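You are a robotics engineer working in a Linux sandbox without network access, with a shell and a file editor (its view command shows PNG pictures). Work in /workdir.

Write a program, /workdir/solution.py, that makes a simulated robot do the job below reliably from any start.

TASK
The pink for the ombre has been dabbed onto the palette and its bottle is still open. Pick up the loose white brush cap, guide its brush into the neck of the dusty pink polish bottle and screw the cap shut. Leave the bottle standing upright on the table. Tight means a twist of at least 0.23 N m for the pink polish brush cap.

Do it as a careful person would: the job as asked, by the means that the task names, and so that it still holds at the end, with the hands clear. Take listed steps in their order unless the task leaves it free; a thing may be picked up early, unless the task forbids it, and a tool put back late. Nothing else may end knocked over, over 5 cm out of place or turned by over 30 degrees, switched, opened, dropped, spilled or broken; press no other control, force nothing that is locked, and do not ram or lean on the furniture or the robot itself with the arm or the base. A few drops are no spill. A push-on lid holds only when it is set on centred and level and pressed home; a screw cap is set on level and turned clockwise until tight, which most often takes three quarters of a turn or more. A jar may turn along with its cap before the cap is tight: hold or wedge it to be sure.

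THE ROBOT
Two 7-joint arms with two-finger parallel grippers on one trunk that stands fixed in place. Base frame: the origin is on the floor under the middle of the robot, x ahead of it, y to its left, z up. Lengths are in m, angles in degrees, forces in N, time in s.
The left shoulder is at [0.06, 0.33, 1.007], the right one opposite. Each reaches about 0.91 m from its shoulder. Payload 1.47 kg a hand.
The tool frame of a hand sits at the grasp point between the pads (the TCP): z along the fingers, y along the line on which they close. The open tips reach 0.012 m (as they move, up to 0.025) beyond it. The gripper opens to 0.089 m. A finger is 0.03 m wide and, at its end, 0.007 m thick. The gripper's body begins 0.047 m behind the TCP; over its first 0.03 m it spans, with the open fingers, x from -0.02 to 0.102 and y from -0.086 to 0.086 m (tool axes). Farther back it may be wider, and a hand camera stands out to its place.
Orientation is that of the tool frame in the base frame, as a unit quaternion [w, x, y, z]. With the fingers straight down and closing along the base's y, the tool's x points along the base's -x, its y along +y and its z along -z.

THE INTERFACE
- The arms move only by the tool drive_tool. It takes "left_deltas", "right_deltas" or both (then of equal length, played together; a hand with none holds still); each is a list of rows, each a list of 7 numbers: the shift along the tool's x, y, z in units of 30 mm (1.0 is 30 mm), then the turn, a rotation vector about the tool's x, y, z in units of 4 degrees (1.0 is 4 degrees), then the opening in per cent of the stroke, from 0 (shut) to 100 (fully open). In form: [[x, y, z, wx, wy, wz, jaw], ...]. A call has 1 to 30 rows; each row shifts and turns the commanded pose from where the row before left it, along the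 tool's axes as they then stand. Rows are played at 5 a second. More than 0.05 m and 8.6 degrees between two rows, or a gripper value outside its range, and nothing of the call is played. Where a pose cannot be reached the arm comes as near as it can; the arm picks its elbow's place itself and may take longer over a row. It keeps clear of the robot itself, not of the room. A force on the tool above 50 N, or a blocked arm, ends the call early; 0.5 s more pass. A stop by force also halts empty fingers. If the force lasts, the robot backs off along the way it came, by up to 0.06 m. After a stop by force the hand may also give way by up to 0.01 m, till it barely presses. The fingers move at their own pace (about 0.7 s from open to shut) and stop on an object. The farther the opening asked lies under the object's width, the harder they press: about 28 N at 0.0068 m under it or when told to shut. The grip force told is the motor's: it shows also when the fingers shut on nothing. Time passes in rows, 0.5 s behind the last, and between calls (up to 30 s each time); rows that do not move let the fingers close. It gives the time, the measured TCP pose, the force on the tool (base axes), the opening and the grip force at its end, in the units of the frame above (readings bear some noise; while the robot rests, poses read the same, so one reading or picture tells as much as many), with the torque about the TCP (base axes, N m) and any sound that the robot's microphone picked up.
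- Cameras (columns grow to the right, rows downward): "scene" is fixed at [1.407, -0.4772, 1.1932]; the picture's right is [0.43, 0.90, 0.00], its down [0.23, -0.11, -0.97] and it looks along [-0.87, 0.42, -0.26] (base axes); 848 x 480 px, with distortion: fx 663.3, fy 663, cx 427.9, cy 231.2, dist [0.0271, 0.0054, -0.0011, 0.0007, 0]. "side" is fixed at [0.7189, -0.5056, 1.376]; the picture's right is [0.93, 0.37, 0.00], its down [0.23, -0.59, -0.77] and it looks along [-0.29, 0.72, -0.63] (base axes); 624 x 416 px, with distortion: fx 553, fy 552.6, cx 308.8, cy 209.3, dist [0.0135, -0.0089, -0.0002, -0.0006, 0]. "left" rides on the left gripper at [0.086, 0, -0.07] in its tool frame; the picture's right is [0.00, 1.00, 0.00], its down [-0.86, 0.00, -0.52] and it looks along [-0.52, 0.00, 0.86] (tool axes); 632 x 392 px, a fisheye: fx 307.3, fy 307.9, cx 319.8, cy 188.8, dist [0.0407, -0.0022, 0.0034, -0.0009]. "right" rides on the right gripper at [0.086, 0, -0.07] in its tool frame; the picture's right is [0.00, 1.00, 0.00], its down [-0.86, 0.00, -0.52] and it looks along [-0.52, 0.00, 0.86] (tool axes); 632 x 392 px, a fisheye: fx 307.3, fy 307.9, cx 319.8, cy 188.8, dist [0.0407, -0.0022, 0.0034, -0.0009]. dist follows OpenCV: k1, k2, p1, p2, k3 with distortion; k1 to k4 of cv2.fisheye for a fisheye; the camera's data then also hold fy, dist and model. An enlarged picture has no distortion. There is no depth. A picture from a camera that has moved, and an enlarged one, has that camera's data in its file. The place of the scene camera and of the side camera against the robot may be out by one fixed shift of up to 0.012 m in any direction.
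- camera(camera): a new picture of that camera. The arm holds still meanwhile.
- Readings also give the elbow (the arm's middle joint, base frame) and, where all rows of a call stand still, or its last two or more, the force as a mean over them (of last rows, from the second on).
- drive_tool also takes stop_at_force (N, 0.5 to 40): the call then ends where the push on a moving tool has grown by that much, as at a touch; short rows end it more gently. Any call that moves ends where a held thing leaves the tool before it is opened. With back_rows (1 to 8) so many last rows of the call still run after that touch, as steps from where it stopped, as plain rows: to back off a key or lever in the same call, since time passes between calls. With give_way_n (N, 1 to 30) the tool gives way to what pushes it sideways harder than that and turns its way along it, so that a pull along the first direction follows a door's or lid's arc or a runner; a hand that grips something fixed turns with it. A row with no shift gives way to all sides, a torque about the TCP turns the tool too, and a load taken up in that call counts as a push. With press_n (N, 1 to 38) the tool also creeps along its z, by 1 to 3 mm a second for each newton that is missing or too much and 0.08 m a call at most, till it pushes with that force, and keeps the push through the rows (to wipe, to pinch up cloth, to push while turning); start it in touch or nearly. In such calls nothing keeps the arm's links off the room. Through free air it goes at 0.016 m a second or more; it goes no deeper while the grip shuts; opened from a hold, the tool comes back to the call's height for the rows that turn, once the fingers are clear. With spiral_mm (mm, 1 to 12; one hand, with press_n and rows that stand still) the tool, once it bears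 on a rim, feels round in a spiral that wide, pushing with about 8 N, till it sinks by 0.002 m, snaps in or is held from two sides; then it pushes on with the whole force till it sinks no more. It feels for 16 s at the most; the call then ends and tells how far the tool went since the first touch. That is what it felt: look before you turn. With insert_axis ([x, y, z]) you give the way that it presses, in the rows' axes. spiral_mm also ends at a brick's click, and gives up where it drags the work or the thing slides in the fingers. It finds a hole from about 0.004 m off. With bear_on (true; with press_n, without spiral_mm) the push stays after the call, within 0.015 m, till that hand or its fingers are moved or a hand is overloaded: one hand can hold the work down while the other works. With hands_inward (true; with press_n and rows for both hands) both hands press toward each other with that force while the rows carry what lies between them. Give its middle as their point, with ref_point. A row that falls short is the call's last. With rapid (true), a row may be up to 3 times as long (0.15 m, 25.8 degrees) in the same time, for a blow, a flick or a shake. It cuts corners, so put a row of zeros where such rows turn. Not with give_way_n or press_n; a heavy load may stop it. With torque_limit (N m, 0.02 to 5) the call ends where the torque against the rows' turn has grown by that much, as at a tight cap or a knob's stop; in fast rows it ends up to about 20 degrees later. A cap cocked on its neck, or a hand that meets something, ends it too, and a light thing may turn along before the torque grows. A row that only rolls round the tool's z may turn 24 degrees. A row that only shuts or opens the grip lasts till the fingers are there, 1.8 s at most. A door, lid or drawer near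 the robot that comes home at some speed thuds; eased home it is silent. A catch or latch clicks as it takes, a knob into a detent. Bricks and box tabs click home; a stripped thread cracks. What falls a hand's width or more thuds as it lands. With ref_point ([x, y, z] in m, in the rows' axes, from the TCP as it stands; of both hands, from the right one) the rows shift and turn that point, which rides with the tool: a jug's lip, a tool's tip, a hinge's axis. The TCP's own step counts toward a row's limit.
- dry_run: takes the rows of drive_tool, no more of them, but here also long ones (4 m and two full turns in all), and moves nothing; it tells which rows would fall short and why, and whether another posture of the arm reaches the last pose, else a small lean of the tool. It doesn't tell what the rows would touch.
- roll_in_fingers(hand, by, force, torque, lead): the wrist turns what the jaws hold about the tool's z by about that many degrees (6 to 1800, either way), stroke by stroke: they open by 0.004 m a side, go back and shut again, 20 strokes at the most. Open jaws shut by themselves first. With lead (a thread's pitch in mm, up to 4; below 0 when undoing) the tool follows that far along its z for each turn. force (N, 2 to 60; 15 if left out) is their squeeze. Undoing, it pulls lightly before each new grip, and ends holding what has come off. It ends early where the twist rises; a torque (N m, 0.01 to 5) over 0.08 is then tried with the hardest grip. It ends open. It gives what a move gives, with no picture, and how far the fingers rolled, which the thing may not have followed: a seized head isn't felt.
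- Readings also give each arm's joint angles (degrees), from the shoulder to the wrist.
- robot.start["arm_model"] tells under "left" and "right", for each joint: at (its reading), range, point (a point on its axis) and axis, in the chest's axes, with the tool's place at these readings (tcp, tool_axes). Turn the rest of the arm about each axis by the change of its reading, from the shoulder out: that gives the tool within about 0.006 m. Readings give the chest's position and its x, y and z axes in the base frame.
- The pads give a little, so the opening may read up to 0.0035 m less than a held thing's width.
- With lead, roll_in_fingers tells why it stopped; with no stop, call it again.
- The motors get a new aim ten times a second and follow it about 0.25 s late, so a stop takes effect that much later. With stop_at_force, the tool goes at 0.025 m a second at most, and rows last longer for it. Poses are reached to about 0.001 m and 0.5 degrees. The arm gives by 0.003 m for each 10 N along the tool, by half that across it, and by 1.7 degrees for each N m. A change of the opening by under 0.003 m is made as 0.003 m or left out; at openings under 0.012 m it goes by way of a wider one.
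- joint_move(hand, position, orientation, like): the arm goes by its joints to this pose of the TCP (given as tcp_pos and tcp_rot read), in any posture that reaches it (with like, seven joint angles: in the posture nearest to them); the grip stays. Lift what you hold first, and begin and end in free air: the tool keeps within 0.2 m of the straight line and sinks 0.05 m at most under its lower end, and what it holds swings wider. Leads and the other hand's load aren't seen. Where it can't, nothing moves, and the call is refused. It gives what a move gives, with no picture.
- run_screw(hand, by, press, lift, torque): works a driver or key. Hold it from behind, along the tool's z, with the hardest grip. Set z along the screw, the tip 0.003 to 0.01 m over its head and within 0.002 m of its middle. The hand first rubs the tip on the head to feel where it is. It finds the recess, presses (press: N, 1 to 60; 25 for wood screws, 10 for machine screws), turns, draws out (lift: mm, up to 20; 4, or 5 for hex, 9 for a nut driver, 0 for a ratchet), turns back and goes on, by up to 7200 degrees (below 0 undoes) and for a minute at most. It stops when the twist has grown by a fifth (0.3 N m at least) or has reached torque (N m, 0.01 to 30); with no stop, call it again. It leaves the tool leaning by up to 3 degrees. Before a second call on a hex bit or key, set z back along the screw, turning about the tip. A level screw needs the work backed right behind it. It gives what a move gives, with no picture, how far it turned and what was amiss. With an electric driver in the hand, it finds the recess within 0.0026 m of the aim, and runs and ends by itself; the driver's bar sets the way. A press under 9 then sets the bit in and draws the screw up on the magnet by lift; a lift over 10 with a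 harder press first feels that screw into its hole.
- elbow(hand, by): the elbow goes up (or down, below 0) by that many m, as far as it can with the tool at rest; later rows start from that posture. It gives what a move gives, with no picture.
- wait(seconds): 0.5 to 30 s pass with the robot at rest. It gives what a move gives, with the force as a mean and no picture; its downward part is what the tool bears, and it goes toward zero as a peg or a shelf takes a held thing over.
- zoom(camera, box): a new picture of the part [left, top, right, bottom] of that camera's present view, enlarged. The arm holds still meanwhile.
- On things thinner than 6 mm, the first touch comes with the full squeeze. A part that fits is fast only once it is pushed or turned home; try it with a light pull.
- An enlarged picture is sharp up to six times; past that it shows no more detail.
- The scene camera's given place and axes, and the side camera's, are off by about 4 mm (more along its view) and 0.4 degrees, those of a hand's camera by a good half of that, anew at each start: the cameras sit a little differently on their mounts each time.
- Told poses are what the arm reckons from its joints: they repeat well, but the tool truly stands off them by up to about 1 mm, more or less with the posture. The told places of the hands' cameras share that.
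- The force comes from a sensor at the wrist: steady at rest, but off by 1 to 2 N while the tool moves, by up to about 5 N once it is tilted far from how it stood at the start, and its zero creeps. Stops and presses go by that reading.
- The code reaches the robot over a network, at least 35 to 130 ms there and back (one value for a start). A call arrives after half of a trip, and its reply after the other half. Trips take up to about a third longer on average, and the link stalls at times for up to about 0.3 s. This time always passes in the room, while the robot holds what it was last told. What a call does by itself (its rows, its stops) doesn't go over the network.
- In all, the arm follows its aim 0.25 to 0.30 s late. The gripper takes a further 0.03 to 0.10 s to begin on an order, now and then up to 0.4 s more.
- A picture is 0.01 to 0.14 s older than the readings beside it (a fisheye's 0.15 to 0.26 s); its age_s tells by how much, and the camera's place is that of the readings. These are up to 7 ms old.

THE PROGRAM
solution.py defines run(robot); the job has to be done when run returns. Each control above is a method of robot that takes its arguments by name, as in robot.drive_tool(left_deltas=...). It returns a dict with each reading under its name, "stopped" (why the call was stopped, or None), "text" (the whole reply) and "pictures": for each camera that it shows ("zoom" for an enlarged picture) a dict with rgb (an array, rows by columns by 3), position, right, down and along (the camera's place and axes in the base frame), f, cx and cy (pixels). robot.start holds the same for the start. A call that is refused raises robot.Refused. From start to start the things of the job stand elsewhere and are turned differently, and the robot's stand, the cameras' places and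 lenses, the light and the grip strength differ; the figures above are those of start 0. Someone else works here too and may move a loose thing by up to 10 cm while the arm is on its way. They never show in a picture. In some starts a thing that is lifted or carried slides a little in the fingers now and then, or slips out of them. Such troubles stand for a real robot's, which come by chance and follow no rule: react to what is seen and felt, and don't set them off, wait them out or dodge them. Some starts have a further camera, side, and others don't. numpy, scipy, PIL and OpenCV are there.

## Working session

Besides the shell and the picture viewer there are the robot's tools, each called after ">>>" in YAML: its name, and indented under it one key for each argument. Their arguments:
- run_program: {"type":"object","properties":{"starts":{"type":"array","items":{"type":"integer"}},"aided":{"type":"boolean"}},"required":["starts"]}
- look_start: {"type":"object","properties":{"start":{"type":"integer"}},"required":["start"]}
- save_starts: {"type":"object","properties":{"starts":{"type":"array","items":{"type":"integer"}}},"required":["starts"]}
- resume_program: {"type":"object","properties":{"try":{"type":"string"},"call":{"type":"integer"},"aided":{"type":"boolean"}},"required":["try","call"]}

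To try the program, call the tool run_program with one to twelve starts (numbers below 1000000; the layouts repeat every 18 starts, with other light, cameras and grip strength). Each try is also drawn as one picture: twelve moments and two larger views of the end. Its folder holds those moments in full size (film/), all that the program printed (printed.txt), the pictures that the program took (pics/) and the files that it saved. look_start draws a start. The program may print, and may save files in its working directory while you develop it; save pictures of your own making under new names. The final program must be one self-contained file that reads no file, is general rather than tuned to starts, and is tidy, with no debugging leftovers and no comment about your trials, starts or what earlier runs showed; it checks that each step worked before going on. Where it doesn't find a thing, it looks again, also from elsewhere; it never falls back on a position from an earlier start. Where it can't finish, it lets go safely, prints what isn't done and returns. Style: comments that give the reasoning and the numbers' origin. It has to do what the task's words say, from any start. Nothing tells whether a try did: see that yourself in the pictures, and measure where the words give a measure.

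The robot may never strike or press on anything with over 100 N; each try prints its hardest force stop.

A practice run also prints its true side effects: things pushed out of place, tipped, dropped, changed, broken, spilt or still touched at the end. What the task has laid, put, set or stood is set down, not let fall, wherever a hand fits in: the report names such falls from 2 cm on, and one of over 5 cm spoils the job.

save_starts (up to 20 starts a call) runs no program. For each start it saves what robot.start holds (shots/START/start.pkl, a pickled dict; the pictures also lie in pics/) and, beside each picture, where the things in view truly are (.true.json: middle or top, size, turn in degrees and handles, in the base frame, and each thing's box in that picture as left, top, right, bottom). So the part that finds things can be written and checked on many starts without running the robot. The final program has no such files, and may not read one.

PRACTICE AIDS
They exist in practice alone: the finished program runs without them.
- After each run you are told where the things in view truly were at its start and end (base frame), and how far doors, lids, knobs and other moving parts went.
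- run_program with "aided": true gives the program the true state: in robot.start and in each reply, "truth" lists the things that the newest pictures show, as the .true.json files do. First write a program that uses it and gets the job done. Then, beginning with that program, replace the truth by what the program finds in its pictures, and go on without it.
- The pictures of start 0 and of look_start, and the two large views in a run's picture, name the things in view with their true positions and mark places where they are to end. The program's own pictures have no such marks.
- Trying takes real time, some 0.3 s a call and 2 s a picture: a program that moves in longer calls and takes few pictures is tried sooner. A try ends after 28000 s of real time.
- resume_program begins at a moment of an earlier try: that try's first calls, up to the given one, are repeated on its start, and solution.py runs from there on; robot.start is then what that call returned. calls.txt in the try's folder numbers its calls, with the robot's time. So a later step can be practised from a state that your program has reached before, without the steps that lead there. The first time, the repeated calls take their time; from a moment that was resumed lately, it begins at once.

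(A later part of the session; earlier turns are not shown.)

```bash
cd /workdir && grep -A62 '> aim_brush' runs/015_start0/dev.log | cut -c1-250; head -50 runs/015_start0/printed.txt
```

```text
> aim_brush [0.5579 0.1001 0.8154]
  #28 t=42.0 right n=6 p=[0.5678, 0.063, 0.8876] F=[-1.7, -0.3, -1.7] w=0.0236 g=27.7 q=[ 170  -34 -132  112   17   17  115]
> look_at_brush
  #29 zoom left bottle=[0.56, 0.101, 0.788] yaw 26.0 tilt 1 cap=[0.572, 0.079, 0.858] yaw 76.0 tilt 1
  #30 zoom right bottle=[0.56, 0.101, 0.788] yaw 26.0 tilt 1 cap=[0.572, 0.078, 0.858] yaw 76.0 tilt 2
held_brush_in -> (array([0.5698, 0.0776, 0.8288]), array([-0.0391, -0.0237, -0.999 ]))
held_brush_in -> (array([0.5719, 0.0782, 0.8262]), array([-0.0085, -0.0033, -1.    ]))
neck_in -> [0.5598 0.1002 0.8104]
< look_at_brush  foot [0.5598 0.1002 0.7604]
reckon -> (array([ 0.0281, -0.    ,  0.0559]), array([ 0.6839, -0.0007,  0.7296]), array([0.5589, 0.0996, 0.815 ]), np.float64(0.4728017199326282))
  #31 t=45.0 right n=7 p=[0.5768, 0.0715, 0.8935] F=[-1.4, -0.2, -1.7] w=0.0236 g=28.1 q=[ 174  -58 -128   70    1   69   86]
> look_at_brush
  #32 zoom left bottle=[0.56, 0.101, 0.788] yaw 26.0 tilt 1 cap=[0.567, 0.086, 0.865] yaw 124.0 tilt 2
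  #33 zoom right bottle=[0.56, 0.101, 0.788] yaw 26.0 tilt 1 cap=[0.567, 0.086, 0.865] yaw 124.0 tilt 2
held_brush_in -> (array([0.5654, 0.0851, 0.8335]), array([-0.0113, -0.0086, -0.9999]))
held_brush_in -> (array([0.567 , 0.0862, 0.8339]), array([-0.0073, -0.0061, -1.    ]))
neck_in -> [0.5601 0.1004 0.8104]
< look_at_brush  foot [0.5598 0.1002 0.7604]
reckon -> (array([ 0.0272, -0.0002,  0.057 ]), array([0.6805, 0.0041, 0.7327]), array([0.5595, 0.1006, 0.815 ]), np.float64(1.2482025216823538))
< aim_brush [0.5595 0.1006 0.815 ] foot [0.5598 0.1002 0.7604]
> set_cap_on [0.5595 0.1006 0.815 ]
  #34 t=46.5 right n=4 p=[0.5684, 0.0851, 0.8778] F=[-1.3, -0.2, -1.7] w=0.0236 g=27.7 q=[ 174  -60 -126   72   -2   66   88]
  #35 t=47.3 right n=1 p=[0.5691, 0.0846, 0.8801] F=[-1.2, -0.1, -1.7] w=0.0236 g=27.7 q=[ 174  -60 -126   72   -2   66   88]
  #36 t=48.1 right n=1 p=[0.569, 0.0845, 0.8797] F=[-1.2, -0.1, -1.9] w=0.0236 g=27.9 q=[ 174  -60 -126   72   -2   66   88]
  #37 t=48.9 right n=1 p=[0.569, 0.0845, 0.8798] F=[-1.2, 0.0, -1.8] w=0.0236 g=27.7 q=[ 174  -60 -126   72   -2   66   88]
  #38 t=51.4 right n=10 p=[0.5699, 0.0846, 0.843] F=[-1.3, -0.2, -1.3] w=0.0236 g=27.6 q=[ 175  -63 -127   73   -4   63   86]
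  #39 t=53.3 right n=20 p=[0.57, 0.085, 0.8419] F=[-1.1, -0.4, -1.0] w=0.0236 g=28.4 q=[ 175  -63 -127   73   -4   63   86] stopped in row 6 (right hand): the force on the tool changed by as much as was asked; the commanded pose now lies on the row's
  #40 t=60.2 right n=3 p=[0.568, 0.0875, 0.835] F=[-0.7, -0.9, -0.9] w=0.0236 g=28.0 q=[ 175  -64 -126   74   -4   62   86] the right tool went since the first touch: [-0.0024, 0.0023, -0.0066] stopped in row 3 (right hand): it sank and bears again, 
> draw_brush_out 0.8922668427406727
  #41 t=61.3 right n=15 p=[0.5689, 0.0879, 0.8419] F=[-1.6, -0.5, 4.1] w=0.0236 g=27.9 q=[ 174  -64 -126   74   -4   62   86] stopped in row 3 (right hand): the force on the tool changed by as much as was asked; the commanded pose now lies on the row
< draw_brush_out False foot [0.5598 0.1002 0.7604]
< set_cap_on True foot [0.5598 0.1002 0.7604]
< insert_brush True foot [0.5598 0.1002 0.7604]
< put_cap_on True foot [0.5598 0.1002 0.7604]
> screw_cap
  #42 t=62.5 right n=3 p=[0.5663, 0.0864, 0.8423] F=[-0.3, -1.0, 4.0] w=0.0236 g=28.0 q=[ 169  -58 -125   88   -2   46   94]
  #43 t=63.7 right n=3 p=[0.5632, 0.0858, 0.8423] F=[-1.3, -0.8, 5.2] w=0.0236 g=28.1 q=[ 166  -53 -125   99    1   32  101]
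  #44 t=64.9 right n=3 p=[0.5597, 0.0857, 0.8422] F=[-1.0, -0.8, 4.7] w=0.0236 g=27.9 q=[ 166  -48 -126  108    5   18  109]
  #45 t=66.0 right n=3 p=[0.5557, 0.0864, 0.8421] F=[-0.9, -0.9, 5.4] w=0.0236 g=28.6 q=[ 170  -43 -130  115    9    5  118]
  #46 t=67.0 right n=1 p=[0.5528, 0.0856, 0.836] F=[-1.9, -0.4, -1.6] w=0.0356 g=0.1 q=[ 171  -43 -130  115    9    5  118]
  #47 t=68.0 right n=2 p=[0.5531, 0.0855, 0.8362] F=[-1.6, -0.3, -1.5] w=0.0356 g=0.0 q=[ 171  -43 -130  115    9    5  118]
  #48 t=69.8 right n=6 p=[0.5698, 0.0865, 0.8363] F=[-1.3, 0.0, -1.6] w=0.0356 g=0.1 q=[ 174  -64 -125   74   -6   61   86]
  #49 t=70.5 right n=1 p=[0.5699, 0.0885, 0.8332] F=[-1.3, 0.0, -1.6] w=0.0356 g=0.0 q=[ 175  -64 -126   74   -7   61   88]
  #50 t=71.7 right n=1 p=[0.5681, 0.0893, 0.8334] F=[-2.5, -0.6, -1.4] w=0.0244 g=27.6 q=[ 175  -63 -126   74   -7   61   89]
  #51 t=72.7 right n=2 p=[0.5681, 0.0892, 0.8333] F=[-2.7, -0.3, -1.4] w=0.0244 g=28.3 q=[ 175  -63 -126   74   -7   61   89]
  #52 t=73.8 right n=3 p=[0.5654, 0.0871, 0.833] F=[-3.4, -1.3, -1.5] w=0.0244 g=27.4 q=[ 170  -58 -126   87   -5   46   96]
  #53 t=75.0 right n=3 p=[0.562, 0.0861, 0.8335] F=[-2.7, -0.5, -1.8] w=0.0244 g=27.8 q=[ 168  -53 -126   98   -2   33  105]
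  #54 t=76.2 right n=3 p=[0.5591, 0.086, 0.833] F=[-1.9, -0.2, -1.8] w=0.0244 g=27.9 q=[ 168  -48 -128  106    1   20  114]
  #55 t=77.4 right n=3 p=[0.5552, 0.0862, 0.8333] F=[-1.4, 0.4, -1.0] w=0.0244 g=28.1 q=[ 173  -42 -133  113    5    8  124]
  #56 t=78.4 right n=1 p=[0.555, 0.0856, 0.8334] F=[-1.5, -1.5, -0.5] w=0.0364 g=0.4 q=[ 173  -42 -133  113    5    8  124]
  #57 t=79.3 right n=2 p=[0.555, 0.0856, 0.8335] F=[-1.9, -2.0, -0.6] w=0.0364 g=0.1 q=[ 173  -42 -133  113    5    8  124]
  #58 t=81.9 right n=6 p=[0.5705, 0.0886, 0.8333] F=[-1.5, -0.2, -1.3] w=0.0364 g=0.0 q=[ 175  -64 -126   73   -8   62   89]
  #59 t=82.7 right n=1 p=[0.569, 0.0895, 0.8329] F=[-1.1, 0.0, -1.6] w=0.0364 g=0.1 q=[ 175  -64 -125   73   -9   62   89]
  #60 t=83.7 right n=1 p=[0.5688, 0.0893, 0.8329] F=[-1.9, -1.0, -1.5] w=0.0244 g=28.3 q=[ 175  -64 -125   73   -9   62   89]
  #61 t=84.7 right n=2 p=[0.5687, 0.0893, 0.8329] F=[-2.5, -1.2, -1.4] w=0.0244 g=28.3 q=[ 175  -64 -125   73   -9   62   89]
  #62 t=85.8 right n=3 p=[0.5656, 0.0874, 0.8326] F=[-3.8, -2.3, -1.7] w=0.0244 g=28.2 q=[ 170  -59 -125   87   -6   47   97]
  #63 t=87.0 right n=3 p=[0.5625, 0.0861, 0.8326] F=[-3.9, -1.4, -1.8] w=0.0244 g=28.1 q=[ 167  -54 -126   98   -4   33  106]
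  #64 t=88.3 right n=3 p=[0.5591, 0.0864, 0.8334] F=[-2.8, -0.2, -1.8] w=0.0244 g=27.7 q=[ 168  -48 -128  107   -1   19  116]
  #65 t=90.3 right n=3 p=[0.5555, 0.0873, 0.8334] F=[-1.0, -1.4, -0.4] w=0.0244 g=27.6 q=[ 172  -43 -132  113    2    8  126]
  #66 t=91.3 right n=1 p=[0.5546, 0.0876, 0.833] F=[-1.1, -1.0, 1.0] w=0.0364 g=0.2 q=[ 172  -43 -132  113    2    8  126]
  #67 t=92.3 right n=2 p=[0.5548, 0.0874, 0.8335] F=[-0.8, -0.6, 0.3] w=0.036 g=0.1 q=[ 172  -43 -132  113    2    8  126]
  #68 t=94.2 right n=6 p=[0.5686, 0.0899, 0.8322] F=[-1.3, -0.2, -1.6] w=0.036 g=0.0 q=[ 175  -65 -124   73  -10   62   89]
  #69 t=95.0 right n=1 p=[0.5687, 0.09, 0.8323] F=[-1.4, -0.2, -1.6] w=0.036 g=0.1 q=[ 175  -65 -124   73  -10   62   90]
rim depth -0.0011331572593272984
rim depth after spiral 0.005766842740672719
twist 12.0 [-0.002 -0.032] [-5.4 -0.8 -5.1] [-0.3 -1.   4. ]
twist 24.0 [-0.016 -0.046] [-4.8 -0.6 -5.9] [-1.3 -0.8  5.2]
twist 36.0 [-0.033 -0.058] [-5.4 -0.8 -5.7] [-1.  -0.8  4.7]
twist 48.0 [ 0.01  -0.012] [-4.9 -1.1 -6. ] [-0.9 -0.9  5.4]
twist 60.0 [ 0.052 -0.047] [-2.2 -0.5  0.5] [-3.4 -1.3 -1.5]
twist 72.0 [ 0.032 -0.031] [-3.1 -0.8  1.2] [-2.7 -0.5 -1.8]
twist 84.0 [ 0.016 -0.055] [-4.3 -1.3  1.2] [-1.9 -0.2 -1.8]
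twist 96.0 [ 0.04  -0.057] [-4.9 -1.6  0.2] [-1.4  0.4 -1. ]
twist 108.0 [-0.012 -0.067] [-2.1  0.7  1.2] [-3.8 -2.3 -1.7]
twist 120.0 [-0.026 -0.083] [-2.2  0.1  1. ] [-3.9 -1.4 -1.8]
twist 132.0 [-0.004 -0.077] [-3.4 -1.3  0.6] [-2.8 -0.2 -1.8]
twist 144.0 [-0.031 -0.031] [-5.4 -0.2 -0.6] [-1.  -1.4 -0.4]
twist 156.0 [0.001 0.039] [-2.2 -0.2  0.5] [-3.4 -1.7 -1.3]
twist 168.0 [ 0.04  -0.034] [-3.3 -0.3  0.9] [-3.2 -1.1 -1.9]
twist 180.0 [ 0.084 -0.013] [-3.8 -0.5  1.5] [-2.3 -0.9 -1.8]
twist 192.0 [0.215 0.158] [-6.   0.1  1.5] [-0.2 -1.9 -1.4]
twist 195.0 [-0.031  0.011] [-3.1  0.   0.6] [-2.6 -1.5 -1. ]
twist 198.0 [-0.064  0.013] [-3.  -0.7  0.6] [-2.7 -1.1 -1.2]
twist 201.0 [-0.021 -0.03 ] [-3.7 -0.9  1.3] [-2.2 -1.  -1.7]
twist 204.0 [ 0.006 -0.045] [-3.8 -1.1  0.6] [-2.2 -0.3 -1.4]
twist 216.0 [-0.001 -0.038] [-5.3 -1.3  1.1] [-0.5 -0.2 -2. ]
twist 228.0 [0.042 0.012] [-6.7 -1.9  1.9] [ 0.6  0.4 -1.7]
twist 240.0 [0.18  0.207] [-8.2 -1.3  1.5] [ 2.  -0.5 -1.7]
twist 243.0 [ 0.033 -0.014] [-2.5 -0.2  0.8] [-3.2 -1.4 -1.2]
twist 246.0 [0.034 0.002] [-3.3 -0.6  0.6] [-2.3 -0.9 -1.5]
twist 249.0 [0.029 0.008] [-3.6 -0.9  1.1] [-2.  -0.6 -1.5]
twist 252.0 [ 0.024 -0.024] [-4.5 -1.8  0.6] [-1.8  0.6 -1.4]
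twist 264.0 [ 0.038 -0.039] [-6.2 -2.   1.1] [-0.1  0.4 -1.9]
twist 276.0 [0.056 0.01 ] [-7.1 -2.8  1.2] [ 1.1  1.3 -1.8]
twist 288.0 [0.149 0.138] [-8.4 -2.4  1.4] [ 2.2  0.6 -1.6]
twist 291.0 [-0.026  0.025] [-3.2 -0.2 -0.4] [-2.8 -1.1 -0.5]
twist 294.0 [-0.02   0.012] [-3.5 -0.6  0.4] [-2.3 -1.  -1. ]
twist 297.0 [-0.024  0.021] [-4.3 -1.5 -0.3] [-1.3 -0.2 -0.9]
twist 300.0 [-0.    -0.009] [-4.9 -1.6  0.4] [-1.4  0.2 -1.3]
twist 312.0 [0.011 0.011] [-6.6 -2.6  0.8] [ 0.5  0.9 -1.8]
twist 324.0 [ 0.011 -0.008] [-7.7 -2.8  0.7] [ 1.3  1.5 -1.9]
twist 336.0 [0.179 0.156] [-8.5 -2.2  0.9] [ 2.8  0.5 -1.5]
twist 339.0 [0.045 0.023] [-4.7 -1.6  0.3] [-1.1  0.6 -1.2]
twist 342.0 [ 0.036 -0.059] [-5.2 -2.9  1.6] [-0.4  0.7 -1.3]
twist 345.0 [ 0.029 -0.   ] [-6.2 -2.7  1.6] [ 0.2  0.7 -1.5]
twist 348.0 [0.026 0.039] [-7.1 -3.2  1.5] [ 1.4  1.2 -1.8]
twist 360.0 [ 0.07 -0.  ] [-8.4 -2.7  1.7] [ 2.2  1.4 -1.8]
twist 372.0 [0.068 0.032] [-9.8 -3.2  2.6] [ 3.1  1.8 -1.7]
twist 384.0 [0.178 0.139] [-11.2  -3.    2.6] [ 4.9  1.3 -1.6]
twist 387.0 [0.009 0.015] [-7.4 -3.   1. ] [ 1.5  1.4 -1.4]
twist 390.0 [0.031 0.025] [-7.5 -2.7  0.8] [ 1.5  1.4 -1.7]
twist 393.0 [0.026 0.044] [-7.7 -3.4  1.2] [ 2.   1.9 -1.6]
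twist 396.0 [0.025 0.024] [-8.  -3.5  1.4] [ 2.   2.  -1.6]
```

```bash
cd /workdir; ls; ls runs; cat dev/mk.sh; cat dev/wrap.py
```

```text
__pycache__
dev
pics
runs
shots
solution.py
start0
002_start2
003_start0
004_start17
005_start17
006_start17
007_start17
008_start17
009_start17
010_start17
011_start0
011_start10
011_start13
011_start2
012_start0
013_start2
014_start2
015_start0
015_start13
015_start17
015_start2
cd /workdir; cat dev/main.py dev/wrap.py > solution.py; python3 -m py_compile solution.py


# ======== dev logging only
import functools, sys
np.set_printoptions(suppress=True,precision=4,linewidth=200)
_T={}; _log=[]
def _note(*a):
    with open('dev.log','a') as f: print(*a,file=f)
def _truth():
    return ' '.join(f"{k.split()[-1]}={_T[k]['centre']} yaw {_T[k].get('yaw')} tilt {_T[k].get('tilt')}" for k in ('pink polish bottle','pink polish brush cap') if k in _T)
class _R:
    def __init__(s,r): s.r=r; s.start=r.start; s.Refused=r.Refused; s.n=0; s.see(r.start)
    def see(s,d):
        for t in d.get('truth',[]) or []: _T[t['name']]=t
    def __getattr__(s,k):
        def f(**kw):
            d=getattr(s.r,k)(**kw); s.n+=(k!='dry_run'); s.see(d)
            if k=='drive_tool':
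                h='left' if 'left_deltas' in kw else 'right'
                extra=[l for l in d['text'].split('\n') if not l.startswith(('left','right','chest','t:'))]
                _note(f"  #{s.n} t={d['t']} {h} n={len(kw[h+'_deltas'])} p={d[h+'_tcp_pos']} F={d[h+'_ft_force']} w={d[h+'_gripper_width']} g={d[h+'_grasp_force']} q={np.round(d[h+'_joint angles']).astype(int)}",*extra)
            elif k in('zoom','camera'): _note(f"  #{s.n} {k} {kw.get('camera')} {_truth()}")
            else: _note(f"  #{s.n} {k} {d['text'][:200]!r}")
            return d
        return f
def _w(name):
    g=globals()[name]
    @functools.wraps(g)
    def f(*a,**k):
        r=g(*a,**k); _note(name,'->',r); return r
    globals()[name]=f
for _n in ('bottle_in_any','mouth_in','neck_in','lying_cap_in','held_brush_in','reckon'): _w(_n)
def _wm(name):
    g=getattr(Job,name)
    def f(s,*a,**k):
        _note('>',name,*[getattr(x,'side',x) for x in a])
        try: r=g(s,*a,**k)
        except Trouble as e: _note('<',name,'TROUBLE',e); raise
        _note('<',name,r[0] if name=='see_bottle' else '' if name=='look_at_brush' else r,'foot',s.foot); return r
    setattr(Job,name,f)
for _n,_v in list(vars(Job).items()):
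    if callable(_v) and not isinstance(_v,staticmethod) and not _n.startswith('_') and not _n.endswith('_pose') and _n not in ('hold_heading','stroke_heading','cap_middle','laying_place','laying_poses','work_place','foot_in_hand','twists','lookouts','hanging_grasps','laying_grasps'): _wm(_n)
_run=run
def run(robot): _run(_R(robot))
```

```bash
cd /workdir; sed -n 1,520p dev/main.py
```

```text
"""Screw the loose white brush cap onto the open pink polish bottle.

The left hand holds the bottle low on its body, standing on the table. The right
hand takes the lying cap at a slant, rolls half a turn so that the brush hangs
down, aims it with both hand cameras, sets the cap on and turns it in strokes
about the bottle's axis. The left wrist's sensor, which is at rest, reads the twist.

Lengths are in m, angles in degrees, forces in N, all in the base frame.
"""
from collections import namedtuple
from itertools import product

import cv2
import numpy as np
from scipy.optimize import least_squares, minimize
from scipy.spatial.transform import Rotation

UP = np.array([0.0, 0.0, 1.0])

# The things' shapes, measured in enlarged pictures.
BOTTLE_HEIGHT = 0.055
BOTTLE_PROFILE = ((0.001, 0.0145), (0.004, 0.0156), (0.029, 0.0156), (0.036, 0.0147),  # (height,
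                  (0.039, 0.0135), (0.042, 0.0100), (0.044, 0.0058), (0.053, 0.0058))  # pink radius)
MOUTH_RADIUS = 0.0045
CAP_RADIUS = 0.0118
CAP_TOP = 0.0675        # from the brush's tip to the cap's closed end
CAP_RIM = 0.0345        # from the brush's tip to the cap's rim
BRISTLES = 0.0137       # the pink end of the brush; a black ferrule of 7 mm follows it
TIP_RADIUS = 0.0015
RIM_HEIGHT = 0.0465     # of the cap's rim over the table, where the thread begins
PITCH = 0.0027          # the cap sinks 3.3 mm in its turn and a quarter

# The gripper. Its fingers swing on links, so their tips advance as they shut.
STROKE = 0.089
HALF_FINGER = 0.015
SHOULDERS = {"left": np.array([0.06, 0.33]), "right": np.array([0.06, -0.33])}

# A hand's attitude is a heading (where the fingers point, seen from above; 0 is ahead, 90 to
# the left) and a dip below the level. A slant is a heading less the bearing from the shoulder.
HOLD_SLANT, HOLD_DIP = -30, 25  # flat, yet the gripper's body clears the table
PICK_DIP = 40                   # half a roll later the brush hangs down at a dip of 50
STROKE_FROM, STROKE_TO = 83, 35  # slants: beyond the first the arm is at its end, under the second
#                                  the wrist is nearly straight and the hands come close
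WORK_SPOT = np.array([0.63, 0.04])  # as far from the table's edge as both arms work well

TIGHT = 0.23      # N m, from the task
TWIST_AIM = 0.33  # room for the sensors' noise of 0.025, and short of the 0.4 at which the pads slip


class Trouble(Exception):
    """A step did not work out; the text says which."""


class Slipped(Trouble):
    """What a hand held has left its fingers."""


# ---------------------------------------------------------------- geometry

def unit(vector):
    return vector / np.linalg.norm(vector)


def turned(axis, degrees):
    return Rotation.from_rotvec(np.asarray(axis) * np.radians(degrees)).as_matrix()


def level(heading):
    return np.array([np.cos(np.radians(heading)), np.sin(np.radians(heading)), 0.0])


def heading_of(vector):
    return np.degrees(np.arctan2(vector[1], vector[0]))


def wrapped(degrees):
    return (degrees + 180) % 360 - 180


def flat_distance(a, b):
    return np.linalg.norm(a[:2] - b[:2])


def attitude(heading, dip, camera_up=True):
    """Tool axes (as columns) with the pads side by side and the camera above or below."""
    cos, sin = np.cos(np.radians(dip)), np.sin(np.radians(dip))
    z = level(heading) * cos - UP * sin
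    x = (UP * cos + level(heading) * sin) * (1 if camera_up else -1)
    return np.column_stack([x, np.cross(z, x), z])


def tip_reach(opening):
    """How far the tips lie beyond the TCP: 12 mm when open, 25 mm when shut."""
    return np.sqrt(0.0547 ** 2 - (0.035 - (STROKE - opening) / 2) ** 2) - 0.030


def low_corner(opening):
    """The fingers' corner that is nearest the table while the camera is up (tool axes)."""
    return np.array([-HALF_FINGER, 0.0, tip_reach(opening)])


def circle(radius, count):
    angles = np.linspace(0, 2 * np.pi, count, endpoint=False)
    return radius * np.column_stack([np.cos(angles), np.sin(angles), np.zeros(count)])


def meeting_point(lines):
    """The point nearest to all (origin, direction) lines, and how far it misses them."""
    across = [np.eye(3) - np.outer(d, d) for _, d in lines]
    point = np.linalg.solve(sum(across), sum(a @ o for a, (o, _) in zip(across, lines)))
    return point, max(np.linalg.norm(a @ (point - o)) for a, (o, _) in zip(across, lines))


BOTTLE_SKIN = np.vstack([circle(radius, 36) + height * UP for height, radius in BOTTLE_PROFILE])


# ---------------------------------------------------------------- pictures

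class View:
    """A picture with its camera's model and its colours freed of the camera's cast."""

    def __init__(self, picture):
        self.position = np.asarray(picture["position"], float)
        self.axes = np.array([unit(np.asarray(picture[k], float)) for k in ("right", "down", "along")])
        self.focal = np.array([picture["f"], picture.get("fy", picture["f"])])
        self.centre = np.array([picture["cx"], picture["cy"]])
        self.dist = np.asarray(picture.get("dist", np.zeros(5)), float)
        self.fisheye = picture.get("model") == "fisheye"
        self.size = np.array(picture["rgb"].shape[1::-1])
        # Table, walls and robot are white or grey, so the brighter part of any picture is neutral.
        rgb = cv2.GaussianBlur(picture["rgb"].astype(np.float32), (0, 0), 0.8)
        pixels = rgb[::4, ::4].reshape(-1, 3)
        unclipped = pixels[pixels.max(axis=1) < 250]
        pixels = unclipped if len(unclipped) > len(pixels) / 10 else pixels
        bright = pixels.min(axis=1)
        white = np.median(pixels[bright >= np.percentile(bright, 60)], axis=0)
        red, green, blue = np.moveaxis(rgb / np.maximum(white, 1), 2, 0)
        self.brightness = green
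        # The polish reads 0.12 to 0.2 here, anything grey under 0.03. Its blue lies a little
        # over its green, which parts it from wood, brass and copper.
        self.redness = (red - green) / (red + green + 0.1)
        self.blueness = (blue - green) / (red + green + 0.1)

    def project(self, points):
        local = (np.atleast_2d(points) - self.position) @ self.axes.T
        if self.fisheye:
            radius = np.hypot(local[:, 0], local[:, 1]) + 1e-12
            angle = np.arctan2(radius, local[:, 2])
            flat = local[:, :2] * (angle * np.polyval([*self.dist[::-1], 1], angle ** 2) / radius)[:, None]
        else:
            flat = cv2.projectPoints(local, np.zeros(3), np.zeros(3), np.eye(3), self.dist)[0][:, 0]
        return self.centre + self.focal * flat

    def rays(self, pixels):
        flat = (np.atleast_2d(pixels) - self.centre) / self.focal
        if self.fisheye:
            radius = angle = np.linalg.norm(flat, axis=1) + 1e-12
            for _ in range(10):
                angle = radius / np.polyval([*self.dist[::-1], 1], angle ** 2)
            local = np.column_stack([flat * (np.sin(angle) / radius)[:, None], np.cos(angle)])
        else:
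            flat = cv2.undistortPoints(flat[:, None], np.eye(3), self.dist)[:, 0]
            local = np.column_stack([flat, np.ones(len(flat))])
        return (local / np.linalg.norm(local, axis=1, keepdims=True)) @ self.axes

    def on_plane(self, pixels, point, normal):
        rays = self.rays(pixels)
        return self.position + rays * ((point - self.position) @ normal / (rays @ normal))[:, None]

    def sample(self, image, points):
        """The image's values where these points appear; 0 outside of it."""
        at = self.project(points).astype(np.float32)
        return cv2.remap(image, at[None], None, cv2.INTER_LINEAR)[0]

    def pink_blobs(self, least=25):
        """The pixels of each pink patch, highlights filled in, that the frame doesn't cut."""
        mask = ((self.redness > 0.07) & (self.blueness > -0.01)).astype(np.uint8)
        mask = cv2.morphologyEx(mask, cv2.MORPH_CLOSE, np.ones((3, 3), np.uint8))
        for outline in cv2.findContours(mask, cv2.RETR_EXTERNAL, cv2.CHAIN_APPROX_SIMPLE)[0]:
            corner, extent = np.reshape(cv2.boundingRect(outline), (2, 2))
            if cv2.contourArea(outline) < least or corner.min() < 1 or (corner + extent >= self.size).any():
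                continue
            patch = np.zeros(extent[::-1], np.uint8)
            cv2.drawContours(patch, [outline - corner], -1, 1, cv2.FILLED)
            pixels = np.argwhere(patch)[:, ::-1] + corner
            if 0.085 < np.median(self.redness[pixels[:, 1], pixels[:, 0]]) < 0.26:  # redder: another polish
                yield pixels


def bottles_in(view):
    """The foot of each pink patch that has the upright bottle's shape, best match first.

    The patch's width gives the range and its upper end the height. Its lower end only serves
    as a check, since glass seen from above mirrors the table and loses its colour.
    """
    found = []
    for pixels in view.pink_blobs(least=60):
        rays = view.rays(pixels)
        ahead = unit(rays.mean(axis=0))
        side = unit(np.cross(ahead, UP))
        frame = np.array([side, np.cross(side, ahead)])
        seen = rays @ frame.T / (rays @ ahead)[:, None]
        low, high = seen.min(axis=0), seen.max(axis=0)
        width = high[0] - low[0] + 0.5 / view.focal[0]
        distance, shift = 2 * BOTTLE_PROFILE[1][1] / width, np.zeros(2)
        if not 0.06 < distance < 2.0:
            continue
        for _ in range(5):
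            foot = view.position + distance * (ahead + shift @ frame) - 0.03 * UP
            skin = foot + BOTTLE_SKIN - view.position
            model = skin @ frame.T / (skin @ ahead)[:, None]
            shift += [(low[0] + high[0] - model[:, 0].min() - model[:, 0].max()) / 2, high[1] - model[:, 1].max()]
            distance *= np.ptp(model[:, 0]) / width
        hull = cv2.convexHull(view.project(foot + BOTTLE_SKIN).astype(np.float32))
        filled = len(pixels) / cv2.contourArea(hull)
        tall = (high[1] - low[1]) / np.ptp(model[:, 1])
        body = np.vstack([foot + height * UP + across * side
                          for height in (0.024, 0.030, 0.036) for across in (-0.010, -0.005, 0, 0.005, 0.010)])
        pink = np.mean(view.sample(view.redness, body) > 0.07)
        in_reach = 0.3 < foot[0] < 1.0 and abs(foot[1]) < 0.55 and 0.55 < foot[2] < 0.95
        if in_reach and 0.6 < filled < 1.1 and 0.7 < tall < 1.15 and pink > 0.75:
            found.append((abs(filled - 0.88) + abs(tall - 0.95), foot))
    return [foot for _, foot in sorted(found, key=lambda entry: entry[0])]


def bottle_in_any(views):
    """The bottle's foot by the most cameras that agree on it, or None."""
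    middle = 0.03 * UP
    sightings = [(view, foot + middle) for view in views for foot in bottles_in(view)]
    best, votes = None, 0
    for view, point in sightings:
        lines = {view: (view.position, unit(point - view.position))}
        for other, guess in sightings:
            line = (other.position, unit(guess - other.position))
            if other in lines or abs(line[1] @ lines[view][1]) > 0.98:
                continue
            # The fixed cameras may be 12 mm out, and a range from a few pixels' width by a fifth.
            crossing, miss = meeting_point([lines[view], line])
            if miss < 0.015 and all(np.linalg.norm(crossing - p) < 0.2 * np.linalg.norm(p - v.position)
                                    for v, p in ((view, point), (other, guess))):
                lines[other] = line
        if len(lines) > votes:
            votes = len(lines)
            best = (meeting_point(list(lines.values()))[0] if votes > 1 else point) - middle
    return best


def mouth_in(view, foot):
    """The middle of the bottle's mouth, seen from above, or None if it does not lie open.

    The lip looks pink and the wall just inside of it grey, so the mouth is the level circle
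    of about the known size across which the redness falls most.
    """
    guess = foot + BOTTLE_HEIGHT * UP
    outer, inner = circle(MOUTH_RADIUS + 0.0002, 60), circle(MOUTH_RADIUS - 0.0002, 60)
    basis = np.array([[1.0, 0, 0], [0, 1.0, 0], unit(guess - view.position)]) / 1000

    def flatness(millimetres):
        middle = guess + np.asarray(millimetres) @ basis
        fall = view.sample(view.redness, middle + outer) - view.sample(view.redness, middle + inner)
        return -np.clip(fall, -0.1, 0.1).mean()

    steps = np.arange(-4.5, 4.6, 0.3)
    start = min(product(steps, steps, (-4, 0, 4)), key=flatness)
    simplex = start + np.vstack([np.zeros(3), np.diag([0.2, 0.2, 2.0])])
    fit = minimize(flatness, start, method="Nelder-Mead", options={"initial_simplex": simplex, "xatol": 0.01})
    return view.on_plane(view.project(guess + fit.x @ basis), guess, UP)[0] if fit.fun < -0.04 else None


def neck_in(view, foot):
    """A point of the neck's middle line, from a view from the side, or None.

    Only its bearing from the camera is measured; it is put at the range of the expected foot.
    """
    side = unit(np.cross(foot - view.position, UP))
    across, middles = np.arange(-0.012, 0.012, 0.0001), []
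    for height in np.arange(0.045, 0.057, 0.0005):
        pink = across[view.sample(view.redness, foot + height * UP + np.outer(across, side)) > 0.06]
        if len(pink) and 0.0108 < np.ptp(pink) < 0.0142:  # the neck's width, with and without its thread
            middles.append((pink.min() + pink.max()) / 2)
    return foot + 0.05 * UP + np.median(middles) * side if len(middles) >= 5 else None


def streaks_in(view, point, normal):
    """Each pink patch of the bristles' size in a plane: (middle, direction, its ends' distances)."""
    for pixels in view.pink_blobs():
        points = view.on_plane(pixels, point, normal)
        middle = points.mean(axis=0)
        directions = np.linalg.svd(points - middle, full_matrices=False)[2]
        along, across = ((points - middle) @ directions[:2].T).T
        if 0.7 * BRISTLES < np.ptp(along) < 1.4 * BRISTLES and np.ptp(across) < 0.45 * np.ptp(along):
            yield middle, directions[0], along.max()
            yield middle, -directions[0], -along.min()


def lying_cap_in(view, table):
    """The tip of the lying cap's brush and the way it points, or None.

    The white cap hardly shows on the white table. Its pink bristles do, and the black ferrule
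    behind them tells them from other pink things and tells which end is which.
    """
    best, most = None, 0.25
    for middle, way, end in streaks_in(view, (table + CAP_RADIUS) * UP, UP):
        tip, side = middle + end * way, np.cross(way, UP)

        def shade(near, far, across):
            line = tip - np.outer(np.linspace(near, far, 6), way) + across * side
            return np.median(view.sample(view.brightness, line))

        ferrule, stem = shade(0.0155, 0.0195, 0), shade(0.024, 0.031, 0)
        around = min(shade(0.0155, 0.0195, 0.004), shade(0.0155, 0.0195, -0.004), stem)
        body = tip - np.outer(np.linspace(CAP_RIM + 0.004, CAP_TOP - 0.004, 8), way)
        white = np.median(np.abs(view.sample(view.redness, body))) < 0.04 \
            and np.median(view.sample(view.brightness, body)) > 0.45
        contrast = 1 - ferrule / max(around, 0.01)
        if white and contrast > most:
            best, most = (tip, way), contrast
    return best


def held_brush_in(view, tip, way):
    """The brush near where it is expected: the middle of its round end and its direction, or None.

    Both lie in a plane through the expected brush, so only their look from the camera counts.
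    """
    normal = unit(np.cross(np.cross(way, tip - view.position), way))
    slant = abs(unit(tip - view.position) @ normal)  # seen aslant, the round end's outline reaches farther
    found = [(middle + (end - TIP_RADIUS / slant) * direction, direction)
             for middle, direction, end in streaks_in(view, tip, normal) if direction @ way > 0.8]
    found = [entry for entry in found if np.linalg.norm(entry[0] - tip) < 0.02]
    return min(found, key=lambda entry: np.linalg.norm(entry[0] - tip), default=None)


Look = namedtuple("Look", "position rotation left_eye left_brush right_eye right_brush neck")


def reckon(looks, mouth_seen, tip, way, table):
    """Fit the brush in the right hand (tool axes) and the mouth (base frame) to all looks.

    Each camera's place is out by some 2 mm, as much as the brush may miss by, so those errors
    are fitted too. Every term is divided by its likely error. Gives tip, way, mouth and misfit.
    """
    def sideways(point, eye, seen):
        return np.cross(point - eye, unit(seen))

    def misfits(x):
        end, direction, mouth, left_error, right_error = x[:3], unit(x[3:6]), x[6:9], x[9:12], x[12:15]
        eye = looks[0].left_eye
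        terms = [left_error / 0.003, right_error / 0.002, [(np.linalg.norm(x[3:6]) - 1) / 0.01],
                 (end - tip) / 0.02, (direction - way) / 0.3,
                 [end[1] / 0.001, direction[1] / 0.02],  # the pads hold the cap in their middle plane
                 [(mouth[2] - table - BOTTLE_HEIGHT) / 0.0015],
                 (mouth - mouth_seen) / 0.005,
                 sideways(mouth, eye + left_error, mouth_seen - eye) / 0.0001]
        for look, wobble in zip(looks, x[15:].reshape(-1, 3)):
            # The tool stands a little off its reading, differently in each posture. The aim
            # starts from the last one, so that one sets the frame.
            terms.append(wobble / (0.00005 if look is looks[-1] else 0.0004))
            point = look.position + wobble + look.rotation @ end
            right_eye = look.right_eye + wobble + look.rotation @ right_error
            for told, true, (seen, line) in ((look.left_eye, look.left_eye + left_error, look.left_brush),
                                             (look.right_eye, right_eye, look.right_brush)):
                terms.append(sideways(point, true, seen - told) / 0.0002)
                terms.append([unit(np.cross(seen - told, line)) @ look.rotation @ direction / 0.008])
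            if look.neck is not None:
                terms.append([unit(np.cross(look.neck - look.right_eye, UP)) @ (mouth - right_eye) / 0.0002])
        return np.concatenate(terms)

    start = np.concatenate([tip - TIP_RADIUS * way, way, mouth_seen, np.zeros(6 + 3 * len(looks))])
    fit = least_squares(misfits, start, x_scale=0.001)
    way = unit(fit.x[3:6])
    return fit.x[:3] + TIP_RADIUS * way, way, fit.x[6:9], np.abs(fit.fun).max()


# ---------------------------------------------------------------- the arms

class Arm:
    """One arm. Rows move the commanded pose, so that is kept here beside the measured one."""

    def __init__(self, robot, readings, side):
        self.robot, self.readings, self.side = robot, readings, side
        self.aim = self.pose
        self.opening = min(self.read("gripper_width"), STROKE)
        self.holding = False
        self.lens = View(robot.start["pictures"][side])
        position, rotation = self.pose
        self.mount = (self.lens.position - position) @ rotation, self.lens.axes @ rotation

    def read(self, name):
        value = self.readings[f"{self.side}_{name}"]
        return np.array(value, float) if np.ndim(value) else value

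    @property
    def pose(self):
        w, x, y, z = self.read("tcp_rot")
        return self.read("tcp_pos"), Rotation.from_quat([x, y, z, w]).as_matrix()

    def bearing(self, point):
        return heading_of(point[:2] - SHOULDERS[self.side])

    def rows(self, poses):
        """The argument whose rows lead from the commanded pose through these poses."""
        return {f"{self.side}_deltas": [
            [*map(float, (to - at) @ axes / 0.03),
             *map(float, Rotation.from_matrix(axes.T @ next_axes).as_rotvec(degrees=True) / 4),
             float(100 * self.opening / STROKE)]
            for (at, axes), (to, next_axes) in zip([self.aim, *poses], poses)]}

    def reaches(self, *poses):
        return "every row is in reach" in self.robot.dry_run(**self.rows(poses))["text"]

    def follow(self, poses, **options):
        """Drive through the poses. Gives why that ended early, or None."""
        for first in range(0, len(poses), 30):
            part = poses[first:first + 30]
            reply = self.robot.drive_tool(**self.rows(part), **options)
            self.readings.update(reply)
            self.aim = self.pose if reply["stopped"] else part[-1]
            if self.holding and self.read("gripper_width") < 0.012:  # half of the cap's width
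                self.holding = False
                raise Slipped(f"the {self.side} hand lost what it held")
            if reply["stopped"]:
                return reply["stopped"]
        return None

    def line(self, position, rotation, step, turn):
        """Poses along the straight way to a pose, at most a step and a turn apart."""
        at, axes = self.aim
        spin = np.zeros(3) if rotation is None else Rotation.from_matrix(axes.T @ rotation).as_rotvec(degrees=True)
        count = int(max(np.linalg.norm(position - at) / step, np.linalg.norm(spin) / turn)) + 1
        return [(at + (position - at) * part, axes @ turned(spin, part)) for part in np.arange(1, count + 1) / count]

    def go(self, position, rotation=None, step=0.025, turn=7):
        """Move through free air; anything but arriving is trouble."""
        rotation = self.aim[1] if rotation is None else rotation
        for _ in range(2):  # the arm may lag where it has to swing its elbow
            stopped = self.follow(self.line(position, rotation, step, turn))
            if not stopped and np.linalg.norm(self.pose[0] - position) < 0.004:
                return
        if stopped or np.linalg.norm(self.pose[0] - position) > 0.015:
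            raise Trouble(f"the {self.side} hand did not get to {np.round(position, 3)} ({stopped})")

    def shift(self, by, step=0.025):
        self.go(self.aim[0] + by, step=step)

    def feel(self, position, force=4, step=0.004):
        """Move slowly till something is touched; tells whether it was."""
        return bool(self.follow(self.line(position, None, step, turn=2), stop_at_force=force))

    def settle(self, position):
        """Poses are reached to a millimetre but read to a tenth, so correct by the reading."""
        for _ in range(3):
            error = position - self.pose[0]
            if np.linalg.norm(error) < 0.0004:
                break
            self.shift(0.7 * error)

    def swing(self, pivot, degrees, rise=0.0, turn=4):
        """Turn the hand about the upright line through a point."""
        at, axes = self.aim
        count = int(np.ceil(abs(degrees) / turn))
        spins = [(turned(UP, degrees * part), rise * part) for part in np.arange(1, count + 1) / count]
        stopped = self.follow([(pivot + spin @ (at - pivot) + lift * UP, spin @ axes) for spin, lift in spins])
        if stopped:
            raise Trouble(f"the {self.side} hand could not turn ({stopped})")

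    def open(self, opening):
        """Open the fingers. A hold on a fixed thing shifts the commanded pose, so that is taken anew."""
        self.opening, self.holding = opening, False
        self.follow([self.aim])
        self.follow([self.aim] * 2)
        self.aim = self.pose

    def shut(self, width):
        """Shut the fingers; tells whether they came to rest on a thing of that width."""
        self.opening = 0.0
        self.follow([self.aim])
        self.follow([self.aim] * 2)
        self.holding = abs(self.read("gripper_width") - width) < 0.0045
        return self.holding

    def twist_about(self, pivot):
        """The moment on the tool about the upright line through a point."""
        return (self.read("moment") + np.cross(self.pose[0] - pivot, self.read("ft_force")))[2]

    def pixel_of(self, point):
        position, rotation = self.pose
        self.lens.position, self.lens.axes = position + rotation @ self.mount[0], self.mount[1] @ rotation.T
        return self.lens.project(point)[0]

    def zoom(self, middle, half):
        """An enlarged square of the camera's view, kept inside of its frame."""
        half = int(min(half, self.lens.size[1] / 2 - 1))
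        x, y = (int(v) for v in np.clip(middle, half, self.lens.size - half - 1))
        reply = self.robot.zoom(camera=self.side, box=[x - half, y - half, x + half, y + half])
        return View(reply["pictures"]["zoom"])

    def look_at(self, point, radius):
        """An enlarged picture of what lies within a radius of the point."""
        middle = self.pixel_of(point)
        half = self.lens.focal[0] * np.arctan(radius / np.linalg.norm(point - self.lens.position))
        return self.zoom(middle, max(half, 50))  # 50: six times, the sharpest

    def scan(self, first):
        """The camera's whole view in enlarged, overlapping squares, from those near a point on."""
        start = self.pixel_of(first)
        middles = [self.lens.size * part for part in product((0.18, 0.39, 0.61, 0.82), (0.3, 0.7))]
        for middle in [start, *sorted(middles, key=lambda middle: np.linalg.norm(middle - start))]:
            yield self.zoom(middle, 115)


# ---------------------------------------------------------------- the job

Grasp = namedtuple("Grasp", "arm heading dip sense")  # sense 1: the brush points ahead of the hand


class Job:
    # The bottle's axis crosses the left fingers' middle line 11 mm behind their tips and 23 mm
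    # over the table: the pads span the body, and stay under the right hand's fingers.
    HOLD_POINT = np.array([0.0, 0.0, tip_reach(0.032) - 0.011])
```

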